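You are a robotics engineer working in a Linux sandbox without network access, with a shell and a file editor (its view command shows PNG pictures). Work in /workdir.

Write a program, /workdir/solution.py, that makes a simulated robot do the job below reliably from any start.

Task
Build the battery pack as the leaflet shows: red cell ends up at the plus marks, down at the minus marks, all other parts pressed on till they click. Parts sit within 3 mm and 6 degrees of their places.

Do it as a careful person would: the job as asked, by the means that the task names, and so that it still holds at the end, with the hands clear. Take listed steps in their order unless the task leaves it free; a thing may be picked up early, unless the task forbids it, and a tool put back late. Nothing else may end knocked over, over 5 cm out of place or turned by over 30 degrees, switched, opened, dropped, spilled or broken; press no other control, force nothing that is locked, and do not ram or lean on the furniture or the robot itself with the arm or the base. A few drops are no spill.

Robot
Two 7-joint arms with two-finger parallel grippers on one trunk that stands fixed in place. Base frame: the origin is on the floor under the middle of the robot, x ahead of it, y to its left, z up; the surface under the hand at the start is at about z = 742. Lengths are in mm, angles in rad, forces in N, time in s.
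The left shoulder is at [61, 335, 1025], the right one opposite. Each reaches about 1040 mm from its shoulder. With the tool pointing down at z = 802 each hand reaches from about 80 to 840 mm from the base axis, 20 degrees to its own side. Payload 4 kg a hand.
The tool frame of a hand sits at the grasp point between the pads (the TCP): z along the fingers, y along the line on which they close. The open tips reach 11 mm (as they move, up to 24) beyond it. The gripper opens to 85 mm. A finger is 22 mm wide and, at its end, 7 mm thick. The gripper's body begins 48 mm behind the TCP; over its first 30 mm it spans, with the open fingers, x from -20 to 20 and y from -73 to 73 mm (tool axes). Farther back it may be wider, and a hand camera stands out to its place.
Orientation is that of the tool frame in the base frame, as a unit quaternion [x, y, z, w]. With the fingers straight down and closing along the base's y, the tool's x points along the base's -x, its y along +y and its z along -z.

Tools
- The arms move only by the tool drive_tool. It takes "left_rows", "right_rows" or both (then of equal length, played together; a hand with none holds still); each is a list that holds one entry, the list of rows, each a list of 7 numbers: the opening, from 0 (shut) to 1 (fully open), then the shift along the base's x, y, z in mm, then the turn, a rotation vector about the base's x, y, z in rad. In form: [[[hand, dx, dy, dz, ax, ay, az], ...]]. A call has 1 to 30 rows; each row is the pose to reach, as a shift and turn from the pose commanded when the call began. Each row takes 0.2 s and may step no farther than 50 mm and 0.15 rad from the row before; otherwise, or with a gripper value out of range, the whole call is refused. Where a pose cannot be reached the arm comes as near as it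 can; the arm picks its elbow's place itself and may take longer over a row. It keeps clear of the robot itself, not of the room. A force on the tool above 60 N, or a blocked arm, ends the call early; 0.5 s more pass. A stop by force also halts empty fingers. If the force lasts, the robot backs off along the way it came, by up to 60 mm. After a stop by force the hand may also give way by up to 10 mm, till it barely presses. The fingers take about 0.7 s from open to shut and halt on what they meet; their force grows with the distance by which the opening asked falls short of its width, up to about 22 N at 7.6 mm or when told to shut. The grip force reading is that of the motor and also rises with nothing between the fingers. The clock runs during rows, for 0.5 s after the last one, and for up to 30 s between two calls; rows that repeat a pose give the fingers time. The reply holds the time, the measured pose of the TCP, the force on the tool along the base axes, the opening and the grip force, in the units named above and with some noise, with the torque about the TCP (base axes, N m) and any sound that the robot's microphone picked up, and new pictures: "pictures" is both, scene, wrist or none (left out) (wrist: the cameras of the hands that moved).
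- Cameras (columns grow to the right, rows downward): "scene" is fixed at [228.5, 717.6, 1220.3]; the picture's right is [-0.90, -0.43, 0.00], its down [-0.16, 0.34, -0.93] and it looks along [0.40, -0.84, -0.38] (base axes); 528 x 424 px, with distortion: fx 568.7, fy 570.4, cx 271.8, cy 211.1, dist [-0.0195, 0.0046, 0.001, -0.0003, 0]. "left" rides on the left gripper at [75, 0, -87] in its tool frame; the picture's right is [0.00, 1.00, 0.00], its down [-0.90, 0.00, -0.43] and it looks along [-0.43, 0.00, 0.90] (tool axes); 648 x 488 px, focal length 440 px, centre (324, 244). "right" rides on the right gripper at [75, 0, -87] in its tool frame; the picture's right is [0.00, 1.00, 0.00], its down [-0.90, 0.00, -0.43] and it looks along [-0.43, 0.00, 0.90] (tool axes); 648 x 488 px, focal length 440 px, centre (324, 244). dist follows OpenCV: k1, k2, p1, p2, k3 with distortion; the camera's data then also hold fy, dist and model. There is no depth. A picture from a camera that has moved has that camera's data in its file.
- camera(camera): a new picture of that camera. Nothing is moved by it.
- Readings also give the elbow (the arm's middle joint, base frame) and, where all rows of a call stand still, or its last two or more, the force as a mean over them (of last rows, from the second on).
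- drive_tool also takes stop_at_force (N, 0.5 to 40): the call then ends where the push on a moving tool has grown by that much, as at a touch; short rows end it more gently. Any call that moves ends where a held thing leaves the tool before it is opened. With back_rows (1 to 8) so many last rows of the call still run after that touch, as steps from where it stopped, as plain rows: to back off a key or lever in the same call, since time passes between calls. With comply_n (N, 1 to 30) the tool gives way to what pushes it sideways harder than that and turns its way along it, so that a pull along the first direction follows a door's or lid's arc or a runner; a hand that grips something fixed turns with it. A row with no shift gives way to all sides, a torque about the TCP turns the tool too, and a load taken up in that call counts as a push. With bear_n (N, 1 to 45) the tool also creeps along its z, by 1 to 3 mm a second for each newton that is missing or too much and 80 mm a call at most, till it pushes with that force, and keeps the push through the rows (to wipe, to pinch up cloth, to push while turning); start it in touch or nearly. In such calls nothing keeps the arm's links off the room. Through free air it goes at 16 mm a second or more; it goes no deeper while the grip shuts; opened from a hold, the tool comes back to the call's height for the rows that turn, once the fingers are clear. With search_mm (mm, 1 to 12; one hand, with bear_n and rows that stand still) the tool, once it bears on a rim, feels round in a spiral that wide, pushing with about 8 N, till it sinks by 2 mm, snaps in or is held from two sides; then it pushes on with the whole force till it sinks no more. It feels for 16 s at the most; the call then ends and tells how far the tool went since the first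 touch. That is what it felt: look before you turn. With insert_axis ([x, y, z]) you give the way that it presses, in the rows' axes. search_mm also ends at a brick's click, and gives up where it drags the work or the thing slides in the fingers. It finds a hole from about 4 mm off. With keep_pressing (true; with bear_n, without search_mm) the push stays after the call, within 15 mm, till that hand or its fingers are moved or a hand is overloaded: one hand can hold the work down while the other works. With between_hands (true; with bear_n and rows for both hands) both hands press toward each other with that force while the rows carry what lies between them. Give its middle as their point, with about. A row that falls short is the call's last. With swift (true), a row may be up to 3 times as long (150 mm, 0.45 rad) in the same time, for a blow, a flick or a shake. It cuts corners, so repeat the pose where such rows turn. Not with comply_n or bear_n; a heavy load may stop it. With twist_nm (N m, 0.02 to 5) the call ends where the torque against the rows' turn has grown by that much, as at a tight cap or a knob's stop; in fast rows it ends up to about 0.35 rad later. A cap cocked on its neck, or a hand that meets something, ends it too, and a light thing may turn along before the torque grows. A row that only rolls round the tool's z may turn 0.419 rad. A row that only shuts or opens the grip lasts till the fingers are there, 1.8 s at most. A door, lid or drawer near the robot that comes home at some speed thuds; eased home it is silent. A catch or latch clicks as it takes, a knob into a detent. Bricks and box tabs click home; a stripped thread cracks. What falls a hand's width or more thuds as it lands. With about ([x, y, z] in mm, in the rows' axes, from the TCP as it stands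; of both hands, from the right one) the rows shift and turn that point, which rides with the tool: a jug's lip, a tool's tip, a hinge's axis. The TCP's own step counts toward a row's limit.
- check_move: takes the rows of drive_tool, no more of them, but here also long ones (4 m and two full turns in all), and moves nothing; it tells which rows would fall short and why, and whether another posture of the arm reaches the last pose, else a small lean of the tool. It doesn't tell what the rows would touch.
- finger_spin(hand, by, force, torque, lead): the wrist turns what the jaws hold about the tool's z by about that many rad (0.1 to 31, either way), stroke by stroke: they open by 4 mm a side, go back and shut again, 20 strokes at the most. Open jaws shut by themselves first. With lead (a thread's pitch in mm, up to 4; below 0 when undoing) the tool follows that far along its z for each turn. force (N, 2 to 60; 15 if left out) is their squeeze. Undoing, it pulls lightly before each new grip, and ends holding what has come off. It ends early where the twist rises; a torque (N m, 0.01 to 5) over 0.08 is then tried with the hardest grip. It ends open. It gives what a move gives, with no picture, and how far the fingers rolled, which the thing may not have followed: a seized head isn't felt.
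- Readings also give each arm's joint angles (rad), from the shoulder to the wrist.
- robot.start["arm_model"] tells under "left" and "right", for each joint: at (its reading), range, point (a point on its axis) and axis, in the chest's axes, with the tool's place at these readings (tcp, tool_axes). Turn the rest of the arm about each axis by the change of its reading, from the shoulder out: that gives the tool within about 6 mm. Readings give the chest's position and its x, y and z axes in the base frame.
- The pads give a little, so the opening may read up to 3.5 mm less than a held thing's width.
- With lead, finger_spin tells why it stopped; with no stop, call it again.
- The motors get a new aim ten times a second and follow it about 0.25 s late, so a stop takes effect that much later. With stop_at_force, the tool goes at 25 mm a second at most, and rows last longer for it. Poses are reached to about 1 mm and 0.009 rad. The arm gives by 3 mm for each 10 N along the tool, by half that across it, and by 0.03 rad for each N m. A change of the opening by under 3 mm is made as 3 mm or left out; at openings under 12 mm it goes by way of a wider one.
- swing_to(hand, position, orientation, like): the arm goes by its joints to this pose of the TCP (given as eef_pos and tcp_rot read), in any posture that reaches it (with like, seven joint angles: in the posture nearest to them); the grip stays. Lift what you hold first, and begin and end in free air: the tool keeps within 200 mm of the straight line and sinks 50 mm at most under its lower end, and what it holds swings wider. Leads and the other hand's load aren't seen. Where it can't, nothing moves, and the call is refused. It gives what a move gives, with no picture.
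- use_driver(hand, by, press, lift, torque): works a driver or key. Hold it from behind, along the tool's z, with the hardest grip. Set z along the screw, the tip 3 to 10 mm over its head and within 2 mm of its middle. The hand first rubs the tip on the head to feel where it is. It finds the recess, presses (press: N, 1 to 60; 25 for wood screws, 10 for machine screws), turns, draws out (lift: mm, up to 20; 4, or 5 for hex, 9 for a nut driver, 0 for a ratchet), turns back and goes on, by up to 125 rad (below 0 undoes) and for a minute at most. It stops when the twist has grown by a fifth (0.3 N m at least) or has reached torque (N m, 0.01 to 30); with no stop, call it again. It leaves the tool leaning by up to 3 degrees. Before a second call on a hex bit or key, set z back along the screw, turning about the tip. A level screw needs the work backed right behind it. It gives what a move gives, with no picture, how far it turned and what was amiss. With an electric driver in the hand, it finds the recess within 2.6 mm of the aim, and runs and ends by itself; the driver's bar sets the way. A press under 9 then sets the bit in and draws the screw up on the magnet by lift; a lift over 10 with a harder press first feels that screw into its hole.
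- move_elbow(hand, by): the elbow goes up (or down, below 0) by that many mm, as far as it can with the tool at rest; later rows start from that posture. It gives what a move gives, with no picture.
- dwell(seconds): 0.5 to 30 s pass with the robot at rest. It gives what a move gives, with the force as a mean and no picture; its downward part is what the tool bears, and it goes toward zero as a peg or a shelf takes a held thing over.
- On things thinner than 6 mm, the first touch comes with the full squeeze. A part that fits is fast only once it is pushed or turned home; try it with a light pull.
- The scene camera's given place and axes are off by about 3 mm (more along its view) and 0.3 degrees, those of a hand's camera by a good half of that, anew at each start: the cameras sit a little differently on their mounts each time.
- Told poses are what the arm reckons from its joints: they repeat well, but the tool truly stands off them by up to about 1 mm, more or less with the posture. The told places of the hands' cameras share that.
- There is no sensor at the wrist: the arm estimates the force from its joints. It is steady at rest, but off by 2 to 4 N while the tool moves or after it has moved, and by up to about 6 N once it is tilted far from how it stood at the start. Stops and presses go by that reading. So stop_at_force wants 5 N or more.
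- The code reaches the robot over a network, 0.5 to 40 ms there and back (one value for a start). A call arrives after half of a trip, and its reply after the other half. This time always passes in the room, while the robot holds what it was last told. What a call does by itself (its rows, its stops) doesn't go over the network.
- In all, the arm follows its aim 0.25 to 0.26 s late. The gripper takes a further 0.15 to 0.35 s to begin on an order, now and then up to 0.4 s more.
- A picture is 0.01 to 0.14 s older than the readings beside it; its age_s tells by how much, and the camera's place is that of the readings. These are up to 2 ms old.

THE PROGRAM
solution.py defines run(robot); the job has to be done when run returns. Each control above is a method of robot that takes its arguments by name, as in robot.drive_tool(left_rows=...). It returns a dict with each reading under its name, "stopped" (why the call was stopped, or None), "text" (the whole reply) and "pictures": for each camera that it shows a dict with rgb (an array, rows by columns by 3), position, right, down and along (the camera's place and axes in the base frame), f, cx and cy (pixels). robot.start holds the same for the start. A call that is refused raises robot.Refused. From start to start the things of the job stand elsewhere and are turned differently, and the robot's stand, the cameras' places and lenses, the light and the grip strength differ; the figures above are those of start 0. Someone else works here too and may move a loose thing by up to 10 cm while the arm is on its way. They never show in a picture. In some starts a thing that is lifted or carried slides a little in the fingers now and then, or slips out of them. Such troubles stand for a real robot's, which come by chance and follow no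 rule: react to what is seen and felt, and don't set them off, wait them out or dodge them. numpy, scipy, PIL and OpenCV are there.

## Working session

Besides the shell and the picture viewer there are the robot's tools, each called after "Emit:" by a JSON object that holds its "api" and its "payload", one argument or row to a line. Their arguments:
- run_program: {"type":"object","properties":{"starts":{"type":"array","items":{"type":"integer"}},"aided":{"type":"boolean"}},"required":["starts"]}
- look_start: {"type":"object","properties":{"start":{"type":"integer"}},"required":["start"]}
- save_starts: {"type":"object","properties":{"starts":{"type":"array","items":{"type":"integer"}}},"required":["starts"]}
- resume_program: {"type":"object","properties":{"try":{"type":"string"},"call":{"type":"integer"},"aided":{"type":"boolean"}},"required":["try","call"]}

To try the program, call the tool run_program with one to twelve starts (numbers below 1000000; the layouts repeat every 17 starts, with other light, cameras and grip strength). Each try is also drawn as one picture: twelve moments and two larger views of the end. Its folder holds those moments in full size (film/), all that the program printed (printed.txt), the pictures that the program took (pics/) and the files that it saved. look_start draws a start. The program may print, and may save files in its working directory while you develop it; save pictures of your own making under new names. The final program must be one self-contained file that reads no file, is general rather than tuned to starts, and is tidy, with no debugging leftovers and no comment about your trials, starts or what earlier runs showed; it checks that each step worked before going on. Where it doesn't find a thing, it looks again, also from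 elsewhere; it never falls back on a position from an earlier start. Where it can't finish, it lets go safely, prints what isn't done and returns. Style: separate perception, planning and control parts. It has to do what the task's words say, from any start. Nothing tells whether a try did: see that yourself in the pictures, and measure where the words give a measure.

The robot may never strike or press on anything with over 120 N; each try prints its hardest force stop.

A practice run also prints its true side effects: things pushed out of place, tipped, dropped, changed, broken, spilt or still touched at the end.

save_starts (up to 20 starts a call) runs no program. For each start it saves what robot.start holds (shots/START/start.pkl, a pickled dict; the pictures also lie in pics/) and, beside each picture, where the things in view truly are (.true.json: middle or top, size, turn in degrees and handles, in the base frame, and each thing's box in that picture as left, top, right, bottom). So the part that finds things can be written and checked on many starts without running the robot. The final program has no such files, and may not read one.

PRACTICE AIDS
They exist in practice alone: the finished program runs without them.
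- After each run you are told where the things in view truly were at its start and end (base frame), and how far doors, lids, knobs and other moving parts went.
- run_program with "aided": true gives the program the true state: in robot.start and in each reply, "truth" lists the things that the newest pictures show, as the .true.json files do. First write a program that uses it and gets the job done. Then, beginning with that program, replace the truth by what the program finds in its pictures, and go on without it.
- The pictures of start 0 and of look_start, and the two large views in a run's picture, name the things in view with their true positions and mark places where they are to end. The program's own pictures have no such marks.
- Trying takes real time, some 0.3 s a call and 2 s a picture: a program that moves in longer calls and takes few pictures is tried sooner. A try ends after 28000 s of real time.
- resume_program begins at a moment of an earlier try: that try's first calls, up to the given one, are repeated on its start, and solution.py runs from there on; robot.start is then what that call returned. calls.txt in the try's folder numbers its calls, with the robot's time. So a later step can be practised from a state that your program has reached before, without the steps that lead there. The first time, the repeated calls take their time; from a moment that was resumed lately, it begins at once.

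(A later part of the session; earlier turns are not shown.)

```bash
cd /workdir && cat src/c_vision.py src/e_arm.py src/g_rig.py
```

```text
# ======================================================================================
# Perception: pictures, and fitting a shape to them
# ======================================================================================

MAT_TINT = np.array([0.645, 1.0, 0.825])
PAINT_WEIGHT = {DARK: 0.25, LIGHT: 0.6, GREY: 0.5, RED: 1.5, MAT: 0.15, ANY: 0.0}
SIGHT_LINES = unit(np.array([(x, y, z) for x in range(-2, 3) for y in range(-2, 3)
                             for z in range(-2, 3) if max(abs(x), abs(y), abs(z)) == 2], float))


def ramp(values, zero, one):
    return np.clip((values - zero) / (one - zero), 0, 1)


def band(values, low_zero, low_one, high_one, high_zero):
    return ramp(values, low_zero, low_one) * ramp(values, high_zero, high_one)


def white_balance(rgb, gains):
    """Gains that give the green mat its own tint; the old ones where too little of it shows."""
    pixels = rgb[::4, ::4].reshape(1, -1, 3)
    hue, saturation, value = cv2.cvtColor(pixels * gains, cv2.COLOR_RGB2HSV)[0].T
    mat = (abs(hue - 149) < 19) & (abs(saturation - 0.35) < 0.1) & (abs(value - 0.58) < 0.33)
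    if mat.mean() < 0.08:
        return gains
    tint = np.median(pixels[0, mat] / pixels[0, mat, 1:2], axis=0)
    return (MAT_TINT / tint).astype(np.float32)


def paint_maps(rgb):
    """How well each pixel fits each paint, from 0 to 1."""
    hue, saturation, value = cv2.split(cv2.cvtColor(rgb, cv2.COLOR_RGB2HSV))
    hue = (hue + 30) % 360 - 30
    saturation = saturation * value / np.maximum(value, 0.2)
    neutral = ramp(saturation, 0.27, 0.17)
    maps = np.zeros(hue.shape + (ANY + 1,), np.float32)
    maps[..., DARK] = neutral * ramp(value, 0.62, 0.42)
    maps[..., LIGHT] = neutral * ramp(value, 0.32, 0.55)
    maps[..., GREY] = neutral * ramp(value, 0.18, 0.32)
    maps[..., RED] = band(hue, -25, -12, 12, 21) * ramp(saturation, 0.25, 0.42)
    maps[..., ORANGE] = band(hue, 16, 24, 42, 50) * ramp(saturation, 0.48, 0.58)
    maps[..., GOLD] = band(hue, 18, 28, 58, 70) * ramp(saturation, 0.2, 0.4)
    maps[..., TEAL] = band(hue, 158, 166, 193, 201) * ramp(saturation, 0.32, 0.44)
    maps[..., BLUE] = band(hue, 200, 210, 235, 245) * ramp(saturation, 0.38, 0.47)
    maps[..., BOARD] = (band(hue, 85, 105, 140, 146) * ramp(saturation, 0.12, 0.25)
                        + band(hue, 140, 146, 150, 157) * ramp(saturation, 0.46, 0.54))
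    maps[..., MAT] = band(hue, 138, 145, 157, 163) * band(saturation, 0.22, 0.28, 0.44, 0.5)
    maps[..., WOOD] = band(hue, 20, 27, 50, 62) * band(saturation, 0.22, 0.29, 0.5, 0.58)
    maps[..., SKY] = band(hue, 190, 198, 214, 220) * band(saturation, 0.2, 0.26, 0.4, 0.46)
    return maps


class View:
    """One picture of a hand camera, with what is known about that hand."""

    def __init__(self, picture, camera, tool, width, gains):
        rgb = picture["rgb"].astype(np.float32) / 255
        self.gains = white_balance(rgb, gains)
        self.rgb = cv2.GaussianBlur(rgb * self.gains, (0, 0), 0.6)
        self.maps = paint_maps(self.rgb)
        self.size = np.array(rgb.shape[1::-1])
        self.focal, self.centre = picture["f"], np.array([picture["cx"], picture["cy"]]) - 0.5
        self.eye, self.axes = camera[:3, 3], camera[:3, :3]
        self.tool, self.width = tool, width
        self.hidden = None

    def move(self, offset):
        """Corrects the camera's place, and masks the pixels that the hand itself fills."""
        self.eye = self.eye + offset
        self.hidden = self.cover(gripper_shape(self.width), self.tool, grow=3)

    def project(self, points):
        local = (points - self.eye) @ self.axes
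        depth = np.maximum(local[..., 2], 1e-3)
        return self.centre + self.focal * local[..., :2] / depth[..., None], depth

    def rays(self, pixels):
        return unit(np.c_[(pixels - self.centre) / self.focal, np.ones(len(pixels))]) @ self.axes.T

    def on_level(self, pixels, height):
        """Where the pixels' rays meet a level plane."""
        rays = self.rays(pixels)
        return self.eye + rays * ((height - self.eye[2]) / np.minimum(rays[:, 2], -1e-3))[:, None]

    def inside(self, pixels, border=1):
        return ((pixels > border) & (pixels < self.size - 1 - border)).all(axis=-1)

    def cover(self, shape, frame, grow=0):
        """The mask of the pixels that a thing fills."""
        mask = np.zeros(self.maps.shape[:2], np.uint8)
        for solid in shape.solids:
            pixels, depth = self.project(carry(frame, solid.corners))
            if not solid.is_print and (depth > 20).sum() > len(depth) / 2:
                hull = cv2.convexHull(np.clip(pixels[depth > 5], -9000, 9000).round().astype(np.int32))
                cv2.fillConvexPoly(mask, hull, 1)
        return cv2.dilate(mask, np.ones((2 * grow + 1,) * 2, np.uint8)) > 0

    def sample(self, image, pixels):
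        pixels = pixels.astype(np.float32)
        return cv2.remap(image, pixels[..., 0], pixels[..., 1], cv2.INTER_LINEAR,
                         borderMode=cv2.BORDER_REPLICATE)

    def fit_of(self, pixels, paints):
        columns, rows = np.moveaxis(np.clip(pixels + 0.5, 0, self.size - 1).astype(np.int32), -1, 0)
        return self.maps[rows, columns, paints], rows, columns


def exposure(shape):
    """For each sight line: which skin points the shape itself does not hide."""
    if not hasattr(shape, "exposed"):
        points = shape.skin[0]
        shape.exposed = np.zeros((len(SIGHT_LINES), len(points)), bool)
        for index, line in enumerate(SIGHT_LINES):
            eye = shape.centre + 10 * shape.radius * line
            distance = np.linalg.norm(points - eye, axis=1)
            shape.exposed[index] = shape.cast(eye, unit(points - eye))[0] > distance - 1.0
    return shape.exposed


def paint_score(shape, poses, views, masks, count=None):
    """For each pose: the skin area seen in its own paint less that seen in another,
    and the area seen at all. Masked pixels count for nothing."""
    points, normals, areas, paints = shape.skin
    weights = areas * np.array([PAINT_WEIGHT.get(p, 1.0) for p in paints])
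    chosen = np.flatnonzero(weights)
    if count and count < len(chosen):
        marks = (np.arange(count) + 0.5) / count * weights.sum()
        chosen = np.searchsorted(np.cumsum(weights), marks)
        weights = np.full(len(weights), weights.sum() / count)
    points, normals, weights, paints = points[chosen], normals[chosen], weights[chosen], paints[chosen]
    exposed = exposure(shape)[:, chosen]
    score, seen = np.zeros(len(poses)), np.zeros(len(poses))
    middles = carry(poses, shape.centre[None])[:, 0]
    for view, mask in zip(views, masks):
        pixels, depth = view.project(middles)
        near = np.flatnonzero(view.inside(pixels, -view.focal * shape.radius / depth[:, None]) & (depth > 20))
        for some in np.array_split(near, len(near) * len(points) // 200000 + 1):
            eyes = np.einsum("nij,ni->nj", poses[some, :3, :3], view.eye - poses[some, :3, 3])
            lines = unit(eyes - shape.centre)
            pixels, _ = view.project(carry(poses[some], points))
            fit, rows, columns = view.fit_of(pixels, paints)
            area = (np.maximum(lines @ normals.T, 0) * weights * view.inside(pixels) * ~mask[rows, columns]
                    * exposed[(lines @ SIGHT_LINES.T).argmax(axis=1)])
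            score[some] += (area * (2 * fit - 1)).sum(axis=1)
            seen[some] += area.sum(axis=1)
    return score, seen


def improve(shape, frame, views, masks, spread, axes=np.eye(3), rounds=7, tries=90):
    """Raises the paint score by a random search that narrows as it goes."""
    random = np.random.default_rng(0)
    middle, spread = np.zeros(6), np.array(spread, float)
    for _ in range(rounds):
        twists = middle + spread * random.standard_normal((tries, 6))
        twists[0] = middle
        score, _ = paint_score(shape, nudged(frame, twists, shape.centre, axes), views, masks, 300)
        best = twists[np.argsort(-score)[:tries // 7]]
        spread = 0.35 * spread + 0.65 * np.sqrt(((best - middle) ** 2).mean(axis=0))
        middle = best.mean(axis=0)
    return nudged(frame, middle, shape.centre, axes)


def first_met(view, pixels, things):
    """Distance to and paint of the first solid along the pixels' rays (-1 where there is none)."""
    rays = view.rays(pixels)
    depth, paint = np.full(len(rays), np.inf), np.full(len(rays), -1)
    for shape, frame in things:
        distance, index = shape.cast((view.eye - frame[:3, 3]) @ frame[:3, :3], rays @ frame[:3, :3])
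        nearer = distance < depth
        depth[nearer], paint[nearer] = distance[nearer], shape.paints[index[nearer]]
    return depth, paint


def outline(shape, frame, view, others, spacing):
    """Points on the shape's visible paint borders: their places on the shape,
    their outward normals in the picture, and the paints inside and outside."""
    eye = (view.eye - frame[:3, 3]) @ frame[:3, :3]
    front = shape.normals @ eye > shape.offsets
    edges = shape.edges[front[shape.edges[:, 2]] != front[shape.edges[:, 3]]]
    pixels, depth = view.project(carry(frame, shape.corners))
    edges = edges[(depth[edges[:, 0]] > 25) & (depth[edges[:, 1]] > 25)]
    spans = pixels[edges[:, 1]] - pixels[edges[:, 0]]
    lengths = np.linalg.norm(spans, axis=1)
    marks = np.arange(spacing / 2, lengths.sum(), spacing)
    which = np.searchsorted(np.cumsum(lengths), marks)
    share = ((np.cumsum(lengths)[which] - marks) / lengths[which])[:, None]
    points = share * shape.corners[edges[which, 0]] + (1 - share) * shape.corners[edges[which, 1]]
    normals = unit(spans[which] @ [[0, 1], [-1, 0]])
    pixels, _ = view.project(carry(frame, points))
    middles, _ = view.project(carry(frame, shape.middles[edges[which, 4]]))
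    normals *= np.sign(((pixels - middles) * normals).sum(axis=1))[:, None]
    shown = view.inside(pixels, 4)
    points, normals, pixels, edges = (a[shown] for a in (points, normals, pixels, edges[which]))
    own = shape.paints[edges[:, 4]]
    things = [(shape, frame), *others]
    distance = np.linalg.norm(points - eye, axis=1)
    depth, _ = first_met(view, pixels, things)
    _, inner = first_met(view, pixels - 1.5 * normals, things)
    beyond, outer = first_met(view, pixels + 1.5 * normals, things)
    keep = (depth > distance - 1.0) & (inner == own) & (outer != own) & (beyond > distance - 4.0)
    first, second = shape.normals[edges[:, 2]], shape.normals[edges[:, 3]]
    mitre = (first + second) / (1 + (first * second).sum(axis=1))[:, None]
    grazing = unit(np.cross(np.cross(first, second), points - eye))
    grazing *= np.sign((grazing * mitre).sum(axis=1))[:, None]
    points = points + shape.roundings[edges[:, 4], None] * (grazing - mitre)
    return points[keep], normals[keep], own[keep], np.where(outer[keep] < 0, ANY, outer[keep])


def find_borders(view, pixels, normals, inner, outer, reach):
    """How far along each normal the paint border really lies, and how sure that is."""
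    steps = np.arange(-reach - 3, reach + 4)
    lines = pixels[:, None] + steps[:, None] * normals[:, None]
    colours = view.sample(view.rgb, lines)
    change = view.fit_of(lines, inner[:, None])[0] - view.fit_of(lines, outer[:, None])[0]
    fall = (change[:, :-6] + change[:, 1:-5] - change[:, 5:-1] - change[:, 6:]) / 2
    fall = np.clip(fall, 0, 1) + np.where((inner == ANY) & np.isin(outer, (ANY, DARK, GREY)), 0.4, 0.05)[:, None]
    slope = np.linalg.norm(colours[:, 4:-2] - colours[:, 2:-4], axis=-1)
    best = (fall * np.sqrt(slope) * np.exp(-0.5 * (steps[3:-3] / reach) ** 2)).argmax(axis=1)
    rows = np.arange(len(best))
    local = colours[rows[:, None], best[:, None] + np.arange(7)]
    contrast = local[:, 5] - local[:, 1]
    rise = np.maximum((np.diff(local, axis=1) * contrast[:, None]).sum(axis=-1), 0) ** 2 + 1e-12
    fine = (rise * np.arange(-2.5, 3)).sum(axis=1) / rise.sum(axis=1)
    sure = np.minimum(2 * fall[rows, best], 1) * ramp(np.linalg.norm(contrast, axis=1), 0.02, 0.1)
    return steps[3:-3][best] + fine, sure


def fit_edges(shape, frame, views, doubt, others=(), axes=np.eye(3), reaches=(8, 5, 3, 2), held=False):
    """Fits the shape's paint borders to the pictures. `doubt` tells how far the given pose may be
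    off. Returns the pose, the share of the borders found in place, and their length in pixels."""
    start, doubt = frame, np.asarray(doubt, float)
    twist, found, length = np.zeros(6), 0.0, 0
    for reach in reaches:
        matches = []
        for view in views:
            spacing = np.clip(shape.radius * view.focal / np.linalg.norm(
                carry(frame, shape.centre[None])[0] - view.eye) / 30, 2.0, 5.0)
            hand = [] if held is None else [(gripper_shape(view.width), view.tool)]
            points, normals, inner, outer = outline(shape, frame, view, [*others, *hand], spacing)
            pixels, _ = view.project(carry(frame, points))
            keep = np.ones(len(points), bool)
            if held is False:
                keep = ~view.hidden[tuple(pixels.round().astype(int).T[::-1])]
            if keep.sum() >= 4:
                offset, sure = find_borders(view, pixels[keep], normals[keep], inner[keep], outer[keep], reach)
                matches.append((view, points[keep], normals[keep],
                                pixels[keep] + offset[:, None] * normals[keep], sure, spacing))
        if not matches:
            return start, 0.0, 0
        sure = np.concatenate([m[4] for m in matches])
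        for scale in (reach / 2, reach / 3, reach / 4):
            probes = nudged(start, twist + np.vstack([np.zeros(6), 1e-3 * np.diag(doubt)]), shape.centre, axes)
            misses = np.hstack([((view.project(carry(probes, points))[0] - seen) * normals).sum(axis=-1)
                                for view, points, normals, seen, _, _ in matches])
            slopes = (misses[1:] - misses[0]) / 1e-3
            weight = 0.5 * sure / (1 + (misses[0] / scale) ** 2) ** 2
            step = np.linalg.solve(slopes * weight @ slopes.T + np.eye(6),
                                   -slopes * weight @ misses[0] - twist / doubt)
            twist = twist + step * doubt
        frame = nudged(start, twist, shape.centre, axes)
        found = float(np.mean(sure * (abs(misses[0] + step @ slopes) < 1.3)))
        length = sum(len(m[1]) * m[5] for m in matches)
    return frame, found, length


class HandCamera:
    """Turns one hand's pictures into views. It finds its true place on the hand from the
    finger pads that it sees while the hand is open and empty."""

    def __init__(self):
        self.gains, self.offsets = np.ones(3, np.float32), []

    def view(self, picture, tool, width):
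        axes = np.array([picture["right"], picture["down"], picture["along"]]).T
        camera = pose(picture["position"], Rotation.from_matrix(axes).as_matrix())
        view = View(picture, camera, tool, width, self.gains)
        self.gains = view.gains
        if width > 80 and len(self.offsets) < 5:
            pads, _, _ = fit_edges(Shape(pad_solids(width)), tool, [view], [3, 3, 3, 1e-4, 1e-4, 1e-4],
                                   reaches=(14, 8, 4, 2), held=None)
            self.offsets.append((tool - pads)[:3, 3] @ tool[:3, :3])
        view.move(tool[:3, :3] @ np.median(self.offsets or [np.zeros(3)], axis=0))
        return view


# ======================================================================================
# Planning: postures
# ======================================================================================

def tool_down(position, yaw, pitch=0.0):
    """A tool pose with the fingers down, turned by `yaw` and tipped away from its camera by `pitch`."""
    return shift(*position) @ turn("z", yaw) @ turn("y", 180 - pitch)


class Arm:
    """The kinematics of one arm, in the postures that have the elbow straight up."""

    FREE = [0, 1, 3, 4, 5, 6]
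    MARGINS = np.array([0.3, 0.3, 0.3, 0.28, 0.2, 0.1, 0.2])
    LINK_BALLS = [(1, 3, 0.5, 60), (1, 3, 1.0, 75), (3, 5, 0.33, 55), (3, 5, 0.67, 55), (3, 5, 1.0, 62),
                  (5, 6, 0.45, 52)]

    def __init__(self, start, hand):
        model = start["arm_model"][hand]
        chest = pose(start["chest position"], np.array(start["chest axes"]).T)
        self.known = np.array(model["at"])
        self.limits = np.array(model["range"]) + np.outer(self.MARGINS, (1, -1))
        self.points = carry(chest, np.array(model["point"]))
        self.axes = unit(np.array(model["axis"]) @ chest[:3, :3].T)
        self.tool = chest @ pose(model["tcp"], np.array(model["tool_axes"]).T)
        self.shoulder = self.points[1]
        self.upper, self.fore, self.last = np.linalg.norm(np.diff(
            [*self.points[[1, 3, 5]], self.tool[:3, 3]], axis=0), axis=1)

    def forward(self, joints):
        """Tool poses, and the points and axes of the joints, for a stack of postures."""
        frame = np.tile(np.eye(4), (len(joints), 1, 1))
        points, axes = [], []
        for angles, point, axis in zip((joints - self.known).T, self.points, self.axes):
            points.append(frame[:, :3, :3] @ point + frame[:, :3, 3])
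            axes.append(frame[:, :3, :3] @ axis)
            step = np.tile(np.eye(4), (len(joints), 1, 1))
            step[:, :3, :3] = Rotation.from_rotvec(np.outer(angles, axis)).as_matrix()
            step[:, :3, 3] = point - step[:, :3, :3] @ point
            frame = frame @ step
        return frame @ self.tool, np.stack(points, axis=1), np.stack(axes, axis=1)

    def stretch(self, tools):
        """The distance from shoulder to wrist, as a share of the most that it can be."""
        wrist = tools[..., :3, 3] - self.last * tools[..., :3, 2] - self.shoulder
        return np.linalg.norm(wrist, axis=-1) / (self.upper + self.fore)

    def solve(self, tools):
        """Postures for a stack of tool poses, and which of them lie well within the limits."""
        x, y, z = (tools[:, :3, 3] - self.last * tools[:, :3, 2] - self.shoulder).T
        span = np.clip(self.stretch(tools), 0.3, 0.99) * (self.upper + self.fore)
        joints = np.zeros((len(tools), 7))
        joints[:, 0] = np.arctan2(y, x) * np.sign(self.axes[0, 2])
        joints[:, 1] = np.arctan2(np.hypot(x, y), z) - np.arccos(
            (self.upper ** 2 + span ** 2 - self.fore ** 2) / (2 * self.upper * span))
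        joints[:, 3] = np.arccos((span ** 2 - self.upper ** 2 - self.fore ** 2) / (2 * self.upper * self.fore))
        joints[:, 5] = 1.1
        for _ in range(16):
            reached, points, axes = self.forward(joints)
            error = np.c_[(tools - reached)[:, :3, 3] / 300, Rotation.from_matrix(
                tools[:, :3, :3] @ np.swapaxes(reached[:, :3, :3], 1, 2)).as_rotvec()]
            slopes = np.concatenate([np.cross(axes, reached[:, None, :3, 3] - points) / 300, axes], axis=2)
            slopes = slopes[:, self.FREE]
            step = np.linalg.solve(slopes @ np.swapaxes(slopes, 1, 2) + 1e-3 * np.eye(6),
                                   slopes @ error[..., None])[..., 0]
            joints[:, self.FREE] += step / np.maximum(abs(step).max(axis=1, keepdims=True) / 0.7, 1)
        joints = (joints + math.pi) % (2 * math.pi) - math.pi
        within = ((joints > self.limits[:, 0]) & (joints < self.limits[:, 1])).all(axis=1)
        return joints, within & (abs(error).max(axis=1) < 3e-3)

    def balls(self, joints):
        """Middles and radii of balls that enclose the arm's links."""
        points = self.forward(joints)[1]
        middles = [(1 - share) * points[:, a] + share * points[:, b] for a, b, share, _ in self.LINK_BALLS]
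        return np.stack(middles, axis=1), np.array([ball[3] for ball in self.LINK_BALLS], float)


# ======================================================================================
# Control: the robot's basic moves
# ======================================================================================

class Rig:
    """The robot, moved by absolute poses."""

    def __init__(self, robot):
        self.robot, self.reading = robot, dict(robot.start)
        self.aim = {hand: self.tool(hand) for hand in HANDS}
        self.opening = {hand: 1.0 for hand in HANDS}
        self.cameras = {hand: HandCamera() for hand in HANDS}
        self.clicks = 0

    def tool(self, hand):
        return pose(self.reading[hand + "_eef_pos"],
                    Rotation.from_quat(self.reading[hand + "_tcp_rot"]).as_matrix())

    def joints(self, hand):
        return np.array(self.reading[hand + "_joint angles"])

    def width(self, hand):
        return self.reading[hand + "_width"]

    def force(self, hand):
        return np.array(self.reading[hand + "_contact_force"])

    def note(self, reply):
        self.reading.update(reply)
        self.clicks += "click" in reply["text"].lower()
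        return reply["stopped"]

    def drive(self, hand, goal=None, width=None, step=45.0, rest=0, **options):
        """Goes straight to a pose and stays there for `rest` rows. Returns why it stopped, or None."""
        start = self.aim[hand]
        goal = start if goal is None else goal
        if width is not None:
            self.opening[hand] = 0.0 if width <= 0 else min((width + 1.2) / 88, 1.0)
        way = np.r_[goal[:3, 3] - start[:3, 3], rotation_between(start, goal)]
        count = math.ceil(max(np.linalg.norm(way[:3]) / step, np.linalg.norm(way[3:]) / 0.12, 1))
        count = min(count, 30 - rest)
        shares = [*np.arange(1, count + 1) / count] + [1.0] * rest
        rows = [[self.opening[hand], *map(float, share * way)] for share in shares]
        stopped = self.note(self.robot.drive_tool(**{hand + "_rows": [rows]}, **options))
        self.aim[hand] = goal
        if stopped and "on the row's line" in stopped:
            along = unit(way[:3])
            self.aim[hand] = shift(*along * (along @ (self.tool(hand) - goal)[:3, 3])) @ goal
        elif stopped:
            self.aim[hand] = self.tool(hand)
        return stopped

    def swing(self, hand, goal, joints):
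        """Goes by the joints to a pose. Returns why it did not get there, or None."""
        try:
            stopped = self.note(self.robot.swing_to(
                hand=hand, position=goal[:3, 3].tolist(), like=joints.tolist(),
                orientation=Rotation.from_matrix(goal[:3, :3]).as_quat().tolist()))
        except self.robot.Refused as refusal:
            return str(refusal)
        self.aim[hand] = self.tool(hand) if stopped else goal
        return stopped

    def look(self, hand):
        self.drive(hand, **{"pictures": "wrist"})
        picture = self.reading["pictures"].get(hand) or self.robot.camera(camera=hand)["pictures"][hand]
        return self.cameras[hand].view(picture, self.tool(hand), self.width(hand))
```

```bash
cd /workdir && cat dev/sd.py dev/p1.py dev/col.py dev/f1.py dev/ov.py dev/x_survey.py dev/tab.py dev/mont.py; python dev/tab.py | head -80
```

```text
from ov import *
FILES=[f for f in sorted(os.listdir('/workdir/src')) if f[0] in 'abcdef']
globals().update(build(FILES))
def survey(s):
    D=pickle.load(open(f'data/sv{s}.pkl','rb')); cams={h:HandCamera() for h in HANDS}
    for d in D: cams[d['hand']].view(d['pic'],d['tool'],d['width'])
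    views=[cams[d['hand']].view(d['pic'],d['tool'],d['width']) for d in D]
    for v,d in zip(views,D): v.pic=d['pic']; v.hand=d['hand']
    th={}
    for d in D:
        for t in d['truth'] or []: th[(t['name'],tuple(t['centre']))]=t
    return views,list(th.values()),cams
if __name__=='__main__':
    ims=[]; names={}
    for s in map(int,sys.argv[1:]):
        views,th,cams=survey(s); print(s,[np.round(np.median(c.offsets,0),1).tolist()+np.round(np.std(c.offsets,0),1).tolist() for c in cams.values()])
        X,Y=np.mgrid[1050:150:-2,600:-680:-2]; P=np.dstack([X,Y,X*0+741.])
        best=np.full(X.shape,1e9); im=np.zeros(X.shape+(3,),np.uint8)
        for v in views:
            px,dep=v.project(P); c=np.clip(px,0,v.size-1).astype(int); d=np.linalg.norm(P[...,:2]-v.eye[:2],axis=-1)
            ok=v.inside(px)&~v.hidden[c[...,1],c[...,0]]&(d<best); best[ok]=d[ok]; im[ok]=(v.sample(v.rgb,px)*255).clip(0,255)[ok][:,::-1]
        for t in th:
            names[t['name']]=t['size']
            if t['name'] in('leaflet','fuse stand','cell rack'): print('  ',t['name'],t['centre'],t['yaw'])
        for x in range(200,1050,100): cv2.putText(im,str(x),(0,(1050-x)//2+4),0,.4,(0,0,255))
        for y in range(-600,600,100): cv2.putText(im,'|%d'%y,((600-y)//2,12),0,.4,(0,0,255))
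        ims.append(im)
    print(names); mont(ims,'dev/m1.png',3)
from sd import *
import cal
cal.__dict__.update({k:v for k,v in globals().items() if not k.startswith('__')})
ims=[]
for s in range(17):
    D=pickle.load(open(f'data/sv{s}.pkl','rb')); out=[]
    for h in HANDS:
        dd=[d for d in D if d['hand']==h]; res=[]
        for sub in (dd,dd[::2],dd[1::2]):
            d=sub[-1]; pic=dict(d['pic']); pic['rgb']=np.mean([e['pic']['rgb'] for e in sub],0)
            cam=pose(pic['position'],Rot.from_matrix(np.array([pic['right'],pic['down'],pic['along']]).T).as_matrix())
            v=View(pic,cam,d['tool'],d['width'],np.ones(3,np.float32)); v.move(0); sh=Shape(pad_solids(d['width']))
            T,f,n=fit_edges(sh,d['tool'],[v],[3,3,3,1e-4,1e-4,1e-4],reaches=(14,8,4,2),held=None)
            res.append(np.r_[(inverse(T)@cam)[:3,3]-[75,0,-87],f])
            if sub is dd and s in(3,4,7) : ims.append(cal.resid_img(v,sh,T,carry(T,np.array([[0,-48,0.]]))[0],(170,190),3,None,gain=2)); ims.append(cal.resid_img(v,sh,T,carry(T,np.array([[0,48,0.]]))[0],(170,190),3,None,gain=2))
        out.append(f'{np.round(res[0],1)} d {np.round(res[1]-res[2],1)[:3]}')
    print(s,*out)
mont(ims,'dev/m1.png',4,0.9)
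from ov import *
globals().update(build(['a_head.py','b_shapes.py']))
SH={'battery pack base':(BASE,shift(-1.3,0,-41.5)),'teal battery cell':(CELL,np.eye(4)),'upper cell holder':(HOLDER,shift(0,0,-9)),'blue cell link':(LINK,shift(0,0,-11.5)),'red terminal cap':(CAP,shift(0,0,-14.5)),'green protection module':(MODULE,shift(0,0,-10)),'orange blade fuse':(FUSE,shift(0,0,-16)),'cell rack':(RACK,shift(0,0,-10))}
def tpose(t):
    sh,o=SH[t['name']]
    return sh,shift(*t['centre'])@turn('z',t['yaw'])@turn('x',t['tilt'])@o
def labels(pic,things):
    R,eye=camRT(pic); v,u=np.mgrid[:488:1,:648:1]
    rays=unit(np.c_[(u.ravel()-324)/pic['f'],(v.ravel()-244)/pic['f'],np.ones(u.size)])@R.T
    dep=np.full(len(rays),np.inf); lab=np.full(len(rays),-1)
    for t in things:
        if t['name'] not in SH: continue
        sh,T=tpose(t)
        d,i=sh.cast((eye-T[:3,3])@T[:3,:3],rays@T[:3,:3]); m=d<dep; dep[m]=d[m]; lab[m]=sh.paints[i[m]]
    g=eye+rays*((741-eye[2])/rays[:,2])[:,None]
    return lab.reshape(488,648),g.reshape(488,648,3)
if __name__=='__main__':
    data=[]
    for s in range(17):
        st=pickle.load(open(f'shots/{s}/start.pkl','rb'))
        th={}
        for c in ('scene','left','right'):
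            for t in json.load(open(f'shots/{s}/pics/000_{c}.true.json'))['things']: th[(t['name'],tuple(t['centre']))]=t
        for c in ('left','right'):
            pic=st['pictures'][c]; lab,g=labels(pic,th.values())
            rgb=cv2.GaussianBlur(pic['rgb'],(0,0),0.7)
            hsv=cv2.cvtColor(rgb.astype(np.float32)/255,cv2.COLOR_RGB2HSV)
            near=cv2.dilate((lab>=0).astype(np.uint8),np.ones((7,7)))>0
            H,Sa,V=hsv.transpose(2,0,1)
            lab[~near&(H>130)&(H<178)&(Sa>0.2)&(V>0.15)]=MAT; lab[~near&(H>15)&(H<55)&(Sa>0.25)&(g[...,0]<450)]=WOOD; lab[~near&(H>195)&(H<225)&(Sa>0.2)&(g[...,1]>230)]=SKY
            lab[300:,:190]=-1; lab[300:,465:]=-1
            mat=np.median(rgb[lab==MAT],0); wood=np.median(rgb[lab==WOOD],0) if (lab==WOOD).any() else mat*0
            print(s,c,'mat',mat,(mat/mat[1]).round(2),'wood',wood,(wood/max(1,wood[1])).round(2))
            for k in range(12):
                m=cv2.erode((lab==k).astype(np.uint8),np.ones((5,5) if k!=LIGHT else (5,5)))>0
                px=rgb[m]
                if len(px): data.append((s,c,k,px[np.random.permutation(len(px))[:400]],mat))
    pickle.dump(data,open('dev/col.pkl','wb'))
from ov import *
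globals().update(build(['a_head.py','b_shapes.py','c_vision.py']))
def mkview(pic,st,h,off=np.zeros(6)):
    R,e=camRT(pic,off)
    v=View(pic,pose(e,R),pose(st[h+'_eef_pos'],Rot.from_quat(st[h+'_tcp_rot']).as_matrix()),st[h+'_width'],np.ones(3,np.float32)); v.pic=pic; v.move(0)
    return v
def wirev(v,items,P,w,h,s):
    pic=dict(v.pic if hasattr(v,'pic') else {'rgb':(v.rgb*255).clip(0,255).astype(np.uint8)}); pic.update(position=v.eye,right=v.axes[:,0],down=v.axes[:,1],along=v.axes[:,2],cx=v.centre[0],cy=v.centre[1],f=v.focal)
    return wire(pic,items,around(pic,P,np.zeros(6),w,h),s)
if __name__=='__main__':
    ims=[]; out={'left':[],'right':[]}
    for k in range(17):
        st=pickle.load(open(f'shots/{k}/start.pkl','rb'))
        for h in HANDS:
            v=mkview(st['pictures'][h],st,h)
            pads=Shape(pad_solids(v.width))
            T,found,n=fit_edges(pads,v.tool,[v],[3,3,3,.003,.003,.003],others=(),axes=v.tool[:3,:3],reaches=(14,8,4,2),held=None)
            cam=pose(v.eye,v.axes)
            a=(inverse(v.tool)@T)[:3,3]; b=(inverse(T)@cam)[:3,3]; out[h].append(np.r_[a,b])
            if k<5: print(k,h,a.round(2),b.round(2),round(found,2),n)
            if k<2: ims.append(wirev(v,[(gripper_shape(v.width),T)],carry(T,np.array([[0,-48,0.]]))[0],220,200,3))
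    for h in HANDS: print(h,np.mean(out[h],0).round(2),np.std(out[h],0).round(2))
    mont(ims,'dev/m1.png',2)
import sys; sys.path.insert(0,'/workdir/dev')
from meas import *
from mont import mont
import json,os
def build(files):
    g={}
    exec(compile(''.join(open('/workdir/src/'+f).read() for f in files),'built','exec'),g)
    return g
def wire(pic,items,box,s,off=np.zeros(6)):
    x0,y0,x1,y1=box
    im=cv2.resize(np.ascontiguousarray(pic['rgb'][y0:y1,x0:x1,::-1]),None,fx=s,fy=s,interpolation=cv2.INTER_CUBIC)
    R,eye=camRT(pic,off)
    for sh,T in items:
        e=(eye-T[:3,3])@T[:3,:3]
        front=sh.normals@e>sh.offsets
        for a,b,f1,f2,k in sh.edges:
            if not(front[f1] or front[f2]): continue
            if front[f1] and front[f2] and sh.normals[f1]@sh.normals[f2]>0.8: continue
            n=max(2,int(np.linalg.norm(sh.corners[a]-sh.corners[b])/0.8))
            P=np.linspace(sh.corners[a],sh.corners[b],n)
            d=np.linalg.norm(P-e,axis=1); dep,_=sh.cast(e,(P-e)/d[:,None]); P=P[dep>d-0.5]
            for u,v in (proj(pic,P@T[:3,:3].T+T[:3,3],off)+0.5-[x0,y0])*s-0.5:
                if 0<=u<im.shape[1]-1 and 0<=v<im.shape[0]-1: im[int(round(v)),int(round(u))]=(255,0,255); im[int(round(v)),int(round(u))+1 if u+2<im.shape[1] else 0]=(0,255,255)
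    return im
def around(pic,P,off,w,h):
    u,v=proj(pic,P,off); x0=int(np.clip(u-w/2,0,648-w)); y0=int(np.clip(v-h/2,0,488-h)); return x0,y0,x0+w,y0+h

import pickle
def run(robot):
    rig=Rig(robot); arms={h:Arm(robot.start,h) for h in HANDS}; data=[]
    def keep(h,pic): data.append(dict(hand=h,pic=pic,tool=rig.tool(h),width=rig.width(h),truth=rig.reading.get('truth')))
    for h in HANDS: keep(h,robot.start['pictures'][h])
    def go(h,T):
        q,ok=arms[h].solve(T[None]); w=rig.swing(h,T,q[0]); w and print(w)
        rig.drive(h,pictures='wrist'); keep(h,rig.reading['pictures'][h])
    go('right',tool_down((290,-330,1100),-70))
    for p,yaw,pitch in (((480,170,1080),40,0),((630,70,1070),35,0),((400,-20,1080),90,0),((290,330,1100),70,0)): go('left',tool_down(p,yaw,pitch))
    for p,yaw,pitch in (((400,-80,1080),-90,0),((500,-250,1080),-80,0),((670,-290,1070),-40,0),((610,-70,1070),-25,0)): go('right',tool_down(p,yaw,pitch))
    pickle.dump(data,open('survey.pkl','wb'))
import json,pickle,numpy as np
for s in range(17):
    st=pickle.load(open(f'shots/{s}/start.pkl','rb'))
    seen={}
    for c in ['scene','left','right']:
        for t in json.load(open(f'shots/{s}/pics/000_{c}.true.json'))['things']:
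            seen[(t['name'],tuple(t['centre']))]=t
    print('==',s,'L',st['left_eef_pos'],'R',st['right_eef_pos'],'cam',st['pictures']['scene']['position'],st['pictures']['scene']['f'],st['pictures']['left']['f'],st['pictures']['right']['f'], st['pictures']['left'].get('dist'), st['chest position'])
    for k in sorted(seen):
        t=seen[k]; print('   ',t['name'],t['centre'],t['yaw'],t['tilt'],t['foot_top_z'], {kk:v for kk,v in t.items() if kk not in('name','centre','size','yaw','tilt','foot_top_z','box')} or '')
import sys,cv2,numpy as np
def mont(files,out,cols,scale=1.0):
    ims=[cv2.imread(f) if isinstance(f,str) else f for f in files]
    h=max(i.shape[0] for i in ims); w=max(i.shape[1] for i in ims)
    rows=(len(ims)+cols-1)//cols
    M=np.zeros((rows*h,cols*w,3),np.uint8)
    for k,i in enumerate(ims):
        M[k//cols*h:k//cols*h+i.shape[0],k%cols*w:k%cols*w+i.shape[1]]=i
    if scale!=1: M=cv2.resize(M,None,fx=scale,fy=scale,interpolation=cv2.INTER_AREA if scale<1 else cv2.INTER_CUBIC)
    cv2.imwrite(out,M)
if __name__=='__main__':
    mont(sys.argv[4:],sys.argv[1],int(sys.argv[2]),float(sys.argv[3]))
== 0 L [535.0, 93.7, 1001.4] R [463.0, -284.1, 1017.9] cam [ 228.5  717.6 1220.3] 568.7 439.8 439.8 None [0.1, -0.0, 1024.7]
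    battery pack base [569.0, -111.0, 783.0] -89.0 0 [742.0, 825.0] 
    blue cell link [382.0, -297.0, 751.0] 46.0 0 [740.0, 763.0] 
    blue cell link [490.0, -195.0, 753.0] 97.0 0 [742.0, 765.0] 
    blue cell link [718.0, -418.0, 753.0] 19.0 0 [742.0, 765.0] 
    cell rack [573.0, 191.0, 752.0] 0.0 0 [742.0, 762.0] 
    green protection module [408.0, -89.0, 750.0] 169.0 0 [740.0, 760.0] 
    orange blade fuse [617.0, -342.0, 747.0] -160.0 88 [741.0, 753.0] 
    red terminal cap [688.0, -322.0, 756.0] 62.0 0 [742.0, 771.0] 
    teal battery cell [371.0, 68.0, 775.0] 99.0 0 [740.0, 810.0] 
    teal battery cell [494.0, 126.0, 777.0] 106.0 0 [742.0, 812.0] 
    teal battery cell [533.0, 215.0, 781.0] -90.0 180 [746.0, 816.0] 
    teal battery cell [573.0, 215.0, 781.0] -90.0 180 [746.0, 816.0] 
    teal battery cell [593.0, 167.0, 781.0] -90.0 180 [746.0, 816.0] 
    teal battery cell [633.0, 167.0, 781.0] -90.0 0 [746.0, 816.0] 
    teal battery cell [716.0, 278.0, 777.0] -76.0 0 [742.0, 812.0] 
    upper cell holder [688.0, 10.0, 751.0] -89.0 0 [742.0, 760.0] 
== 1 L [442.3, 125.1, 1085.5] R [482.2, -319.3, 1097.1] cam [ 316.7  -88.2 1740.6] 493.2 439.8 439.8 None [0.2, -0.1, 1024.9]
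    battery pack base [568.0, -72.0, 783.0] -90.0 0 [742.0, 825.0] 
    blue cell link [406.0, -258.0, 751.0] 19.0 0 [740.0, 763.0] 
    blue cell link [552.0, -294.0, 753.0] -115.0 0 [742.0, 765.0] 
    blue cell link [751.0, -302.0, 753.0] 168.0 0 [742.0, 765.0] 
    cell rack [573.0, 191.0, 752.0] 0.0 0 [742.0, 762.0] 
    green protection module [659.0, -96.0, 752.0] -107.0 0 [742.0, 762.0] 
    orange blade fuse [425.0, -311.0, 745.0] -27.0 88 [739.0, 751.0] 
    red terminal cap [651.0, -341.0, 756.0] 25.0 0 [742.0, 771.0] 
    teal battery cell [497.0, 135.0, 777.0] 168.0 0 [742.0, 812.0] 
    teal battery cell [533.0, 215.0, 781.0] -90.0 180 [746.0, 816.0] 
    teal battery cell [553.0, 167.0, 781.0] -90.0 0 [746.0, 816.0] 
    teal battery cell [573.0, 215.0, 781.0] -90.0 180 [746.0, 816.0] 
    teal battery cell [593.0, 167.0, 781.0] -90.0 180 [746.0, 816.0] 
    teal battery cell [640.0, 115.0, 777.0] 52.0 0 [742.0, 812.0] 
    teal battery cell [773.0, 255.0, 777.0] 160.0 0 [742.0, 812.0] 
    upper cell holder [434.0, -77.0, 749.0] -86.0 0 [740.0, 758.0] 
== 2 L [453.4, 76.2, 1065.1] R [436.8, -323.6, 1080.1] cam [ 315.9  -74.1 1783.4] 425.1 439.8 439.8 None [-0.2, -0.2, 1024.8]
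    battery pack base [672.0, -180.0, 783.0] -90.0 0 [742.0, 825.0] 
    blue cell link [449.0, -233.0, 751.0] 109.0 0 [740.0, 763.0] 
    blue cell link [509.0, -109.0, 751.0] -17.0 0 [740.0, 763.0] 
    blue cell link [590.0, -354.0, 753.0] 135.0 0 [742.0, 765.0] 
    cell rack [667.0, 102.0, 752.0] 2.0 0 [742.0, 762.0] 
    green protection module [698.0, -442.0, 752.0] 123.0 0 [742.0, 762.0] 
    orange blade fuse [617.0, -443.0, 747.0] -55.0 88 [741.0, 753.0] 
    red terminal cap [595.0, -138.0, 756.0] -54.0 0 [742.0, 771.0] 
    teal battery cell [587.0, -87.0, 777.0] 118.0 0 [742.0, 812.0] 
    teal battery cell [626.0, 125.0, 781.0] -88.0 180 [746.0, 816.0] 
    teal battery cell [648.0, 78.0, 781.0] -88.0 0 [746.0, 816.0] 
    teal battery cell [666.0, 126.0, 781.0] -88.0 180 [746.0, 816.0] 
    teal battery cell [687.0, 79.0, 781.0] -88.0 180 [746.0, 816.0] 
    teal battery cell [757.0, 35.0, 777.0] -149.0 0 [742.0, 812.0] 
    teal battery cell [802.0, 103.0, 777.0] -14.0 0 [742.0, 812.0] 
    upper cell holder [773.0, -130.0, 751.0] -81.0 0 [742.0, 760.0] 
== 3 L [488.3, 238.4, 1067.9] R [432.8, -157.2, 1054.0] cam [  62.   412.2 1627.4] 568.7 439.8 439.8 None [0.0, 0.1, 1024.9]
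    battery pack base [561.0, -113.0, 783.0] -95.0 0 [742.0, 825.0] 
    blue cell link [387.0, -30.0, 751.0] -56.0 0 [740.0, 763.0] 
    blue cell link [568.0, -378.0, 753.0] -2.0 0 [742.0, 765.0] 
    blue cell link [810.0, -367.0, 753.0] 85.0 0 [742.0, 765.0] 
    green protection module [411.0, -344.0, 750.0] 149.0 0 [740.0, 760.0] 
    orange blade fuse [362.0, -207.0, 745.0] -23.0 88 [739.0, 751.0] 
    red terminal cap [477.0, -162.0, 756.0] 128.0 0 [742.0, 771.0] 
    teal battery cell [551.0, 240.0, 781.0] -94.0 180 [746.0, 816.0] 
    teal battery cell [568.0, 191.0, 781.0] -94.0 0 [746.0, 816.0] 
    teal battery cell [579.0, 103.0, 777.0] 121.0 0 [742.0, 812.0] 
    teal battery cell [591.0, 238.0, 781.0] -94.0 180 [746.0, 816.0] 
    teal battery cell [608.0, 188.0, 781.0] -94.0 180 [746.0, 816.0] 
    teal battery cell [662.0, 238.0, 781.0] 35.0 0 [746.0, 816.0] 
    teal battery cell [759.0, 192.0, 777.0] -148.0 0 [742.0, 812.0] 
    upper cell holder [685.0, 3.0, 751.0] -87.0 0 [742.0, 760.0] 
    white spacer bar [533.0, 336.0, 754.0] -93.0 0 [742.0, 766.0] 
== 4 L [500.4, 210.2, 1010.8] R [405.2, -217.1, 1089.0] cam [ 312.   681.5 1339.4] 505.0 439.8 439.8 None [-0.0, -0.1, 1024.8]
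    battery pack base [615.0, -113.0, 783.0] -92.0 0 [742.0, 825.0] 
    blue cell link [373.0, -231.0, 751.0] 130.0 0 [740.0, 763.0] 
    blue cell link [430.0, -162.0, 751.0] 168.0 0 [740.0, 763.0] 
    blue cell link [642.0, -343.0, 753.0] 100.0 0 [742.0, 765.0] 
    green protection module [562.0, -376.0, 752.0] -14.0 0 [742.0, 762.0] 
    orange blade fuse [461.0, -289.0, 745.0] -77.0 88 [739.0, 751.0] 
    red terminal cap [542.0, -199.0, 756.0] -69.0 0 [742.0, 771.0] 
    teal battery cell [443.0, 7.0, 775.0] 104.0 0 [740.0, 810.0] 
    teal battery cell [602.0, 170.0, 781.0] -93.0 180 [746.0, 816.0] 
    teal battery cell [620.0, 121.0, 781.0] -93.0 0 [746.0, 816.0] 
    teal battery cell [642.0, 168.0, 781.0] -93.0 180 [746.0, 816.0] Traceback (most recent call last):
  File "/workdir/dev/tab.py", line 10, in <module>
    t=seen[k]; print('   ',t['name'],t['centre'],t['yaw'],t['tilt'],t['foot_top_z'], {kk:v for kk,v in t.items() if kk not in('name','centre','size','yaw','tilt','foot_top_z','box')} or '')
               ~~~~~^^^^^^^^^^^^^^^^^^^^^^^^^^^^^^^^^^^^^^^^^^^^^^^^^^^^^^^^^^^^^^^^^^^^^^^^^^^^^^^^^^^^^^^^^^^^^^^^^^^^^^^^^^^^^^^^^^^^^^^^^^^^^^^^^^^^^^^^^^^^^^^^^^^^^^^^^^^^^^^^^^^^^^^^^
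BrokenPipeError: [Errno 32] Broken pipe
```

View /workdir/start0/pics/000_scene.png

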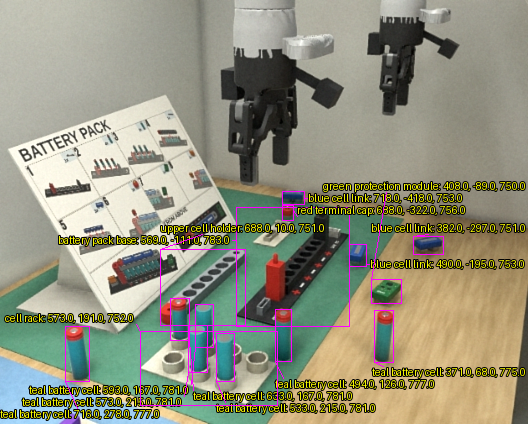

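```bash
cd /workdir && python dev/sd.py 0 5 6 8 9 12
```

```text
0 [[0.9, 0.8, 0.3, 0.1, 0.3, 0.3], [-0.3, -2.1, -1.5, 0.2, 0.2, 0.2]]
   cell rack [573.0, 191.0, 752.0] 0.0
   leaflet [844.0, -18.0, 875.0] -85.0
   fuse stand [673.0, -227.0, 750.0] 0.0
5 [[-1.2, -0.1, 0.1, 0.2, 0.4, 0.1], [-0.6, 0.5, -0.1, 0.1, 0.2, 0.1]]
   cell rack [573.0, 191.0, 752.0] 0.0
   fuse stand [604.0, -299.0, 750.0] 25.0
   leaflet [841.0, -117.0, 875.0] -96.0
6 [[1.4, 0.5, 0.5, 1.8, 0.8, 1.2], [-0.7, 1.1, -0.2, 0.2, 0.3, 0.2]]
   fuse stand [673.0, -228.0, 750.0] 0.0
   cell rack [587.0, 209.0, 752.0] 1.0
   leaflet [852.0, -17.0, 875.0] -92.0
8 [[0.1, 0.3, 2.0, 0.3, 0.2, 0.3], [0.3, -1.6, -0.2, 0.2, 0.1, 0.3]]
   cell rack [582.0, 87.0, 752.0] -2.0
   fuse stand [673.0, -327.0, 750.0] 0.0
   leaflet [827.0, -145.0, 875.0] -87.0
9 [[-0.1, 0.0, 2.4, 0.2, 0.3, 0.2], [-0.1, -0.1, -1.1, 0.1, 0.4, 0.2]]
   cell rack [576.0, 211.0, 752.0] 1.0
   leaflet [841.0, -13.0, 875.0] -89.0
   fuse stand [673.0, -228.0, 750.0] 0.0
12 [[1.1, 0.2, -3.5, 0.3, 0.2, 0.2], [0.3, -0.5, -1.8, 0.3, 0.2, 0.2]]
   fuse stand [688.0, -267.0, 750.0] -6.0
   cell rack [605.0, 195.0, 752.0] 2.0
   leaflet [852.0, -99.0, 875.0] -91.0
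{'battery pack base': [358.0, 68.0, 83.0], 'teal battery cell': [21.0, 21.0, 70.0], 'upper cell holder': [242.0, 31.0, 18.0], 'blue cell link': [50.0, 23.0, 23.0], 'red terminal cap': [24.0, 24.0, 29.0], 'green protection module': [30.0, 50.0, 20.0], 'orange blade fuse': [31.0, 10.0, 32.0], 'cell rack': [160.0, 88.0, 20.0], 'leaflet': [420.0, 193.0, 265.0], 'white spacer bar': [12.0, 51.0, 24.0], 'fuse stand': [48.0, 103.0, 16.0]}
```

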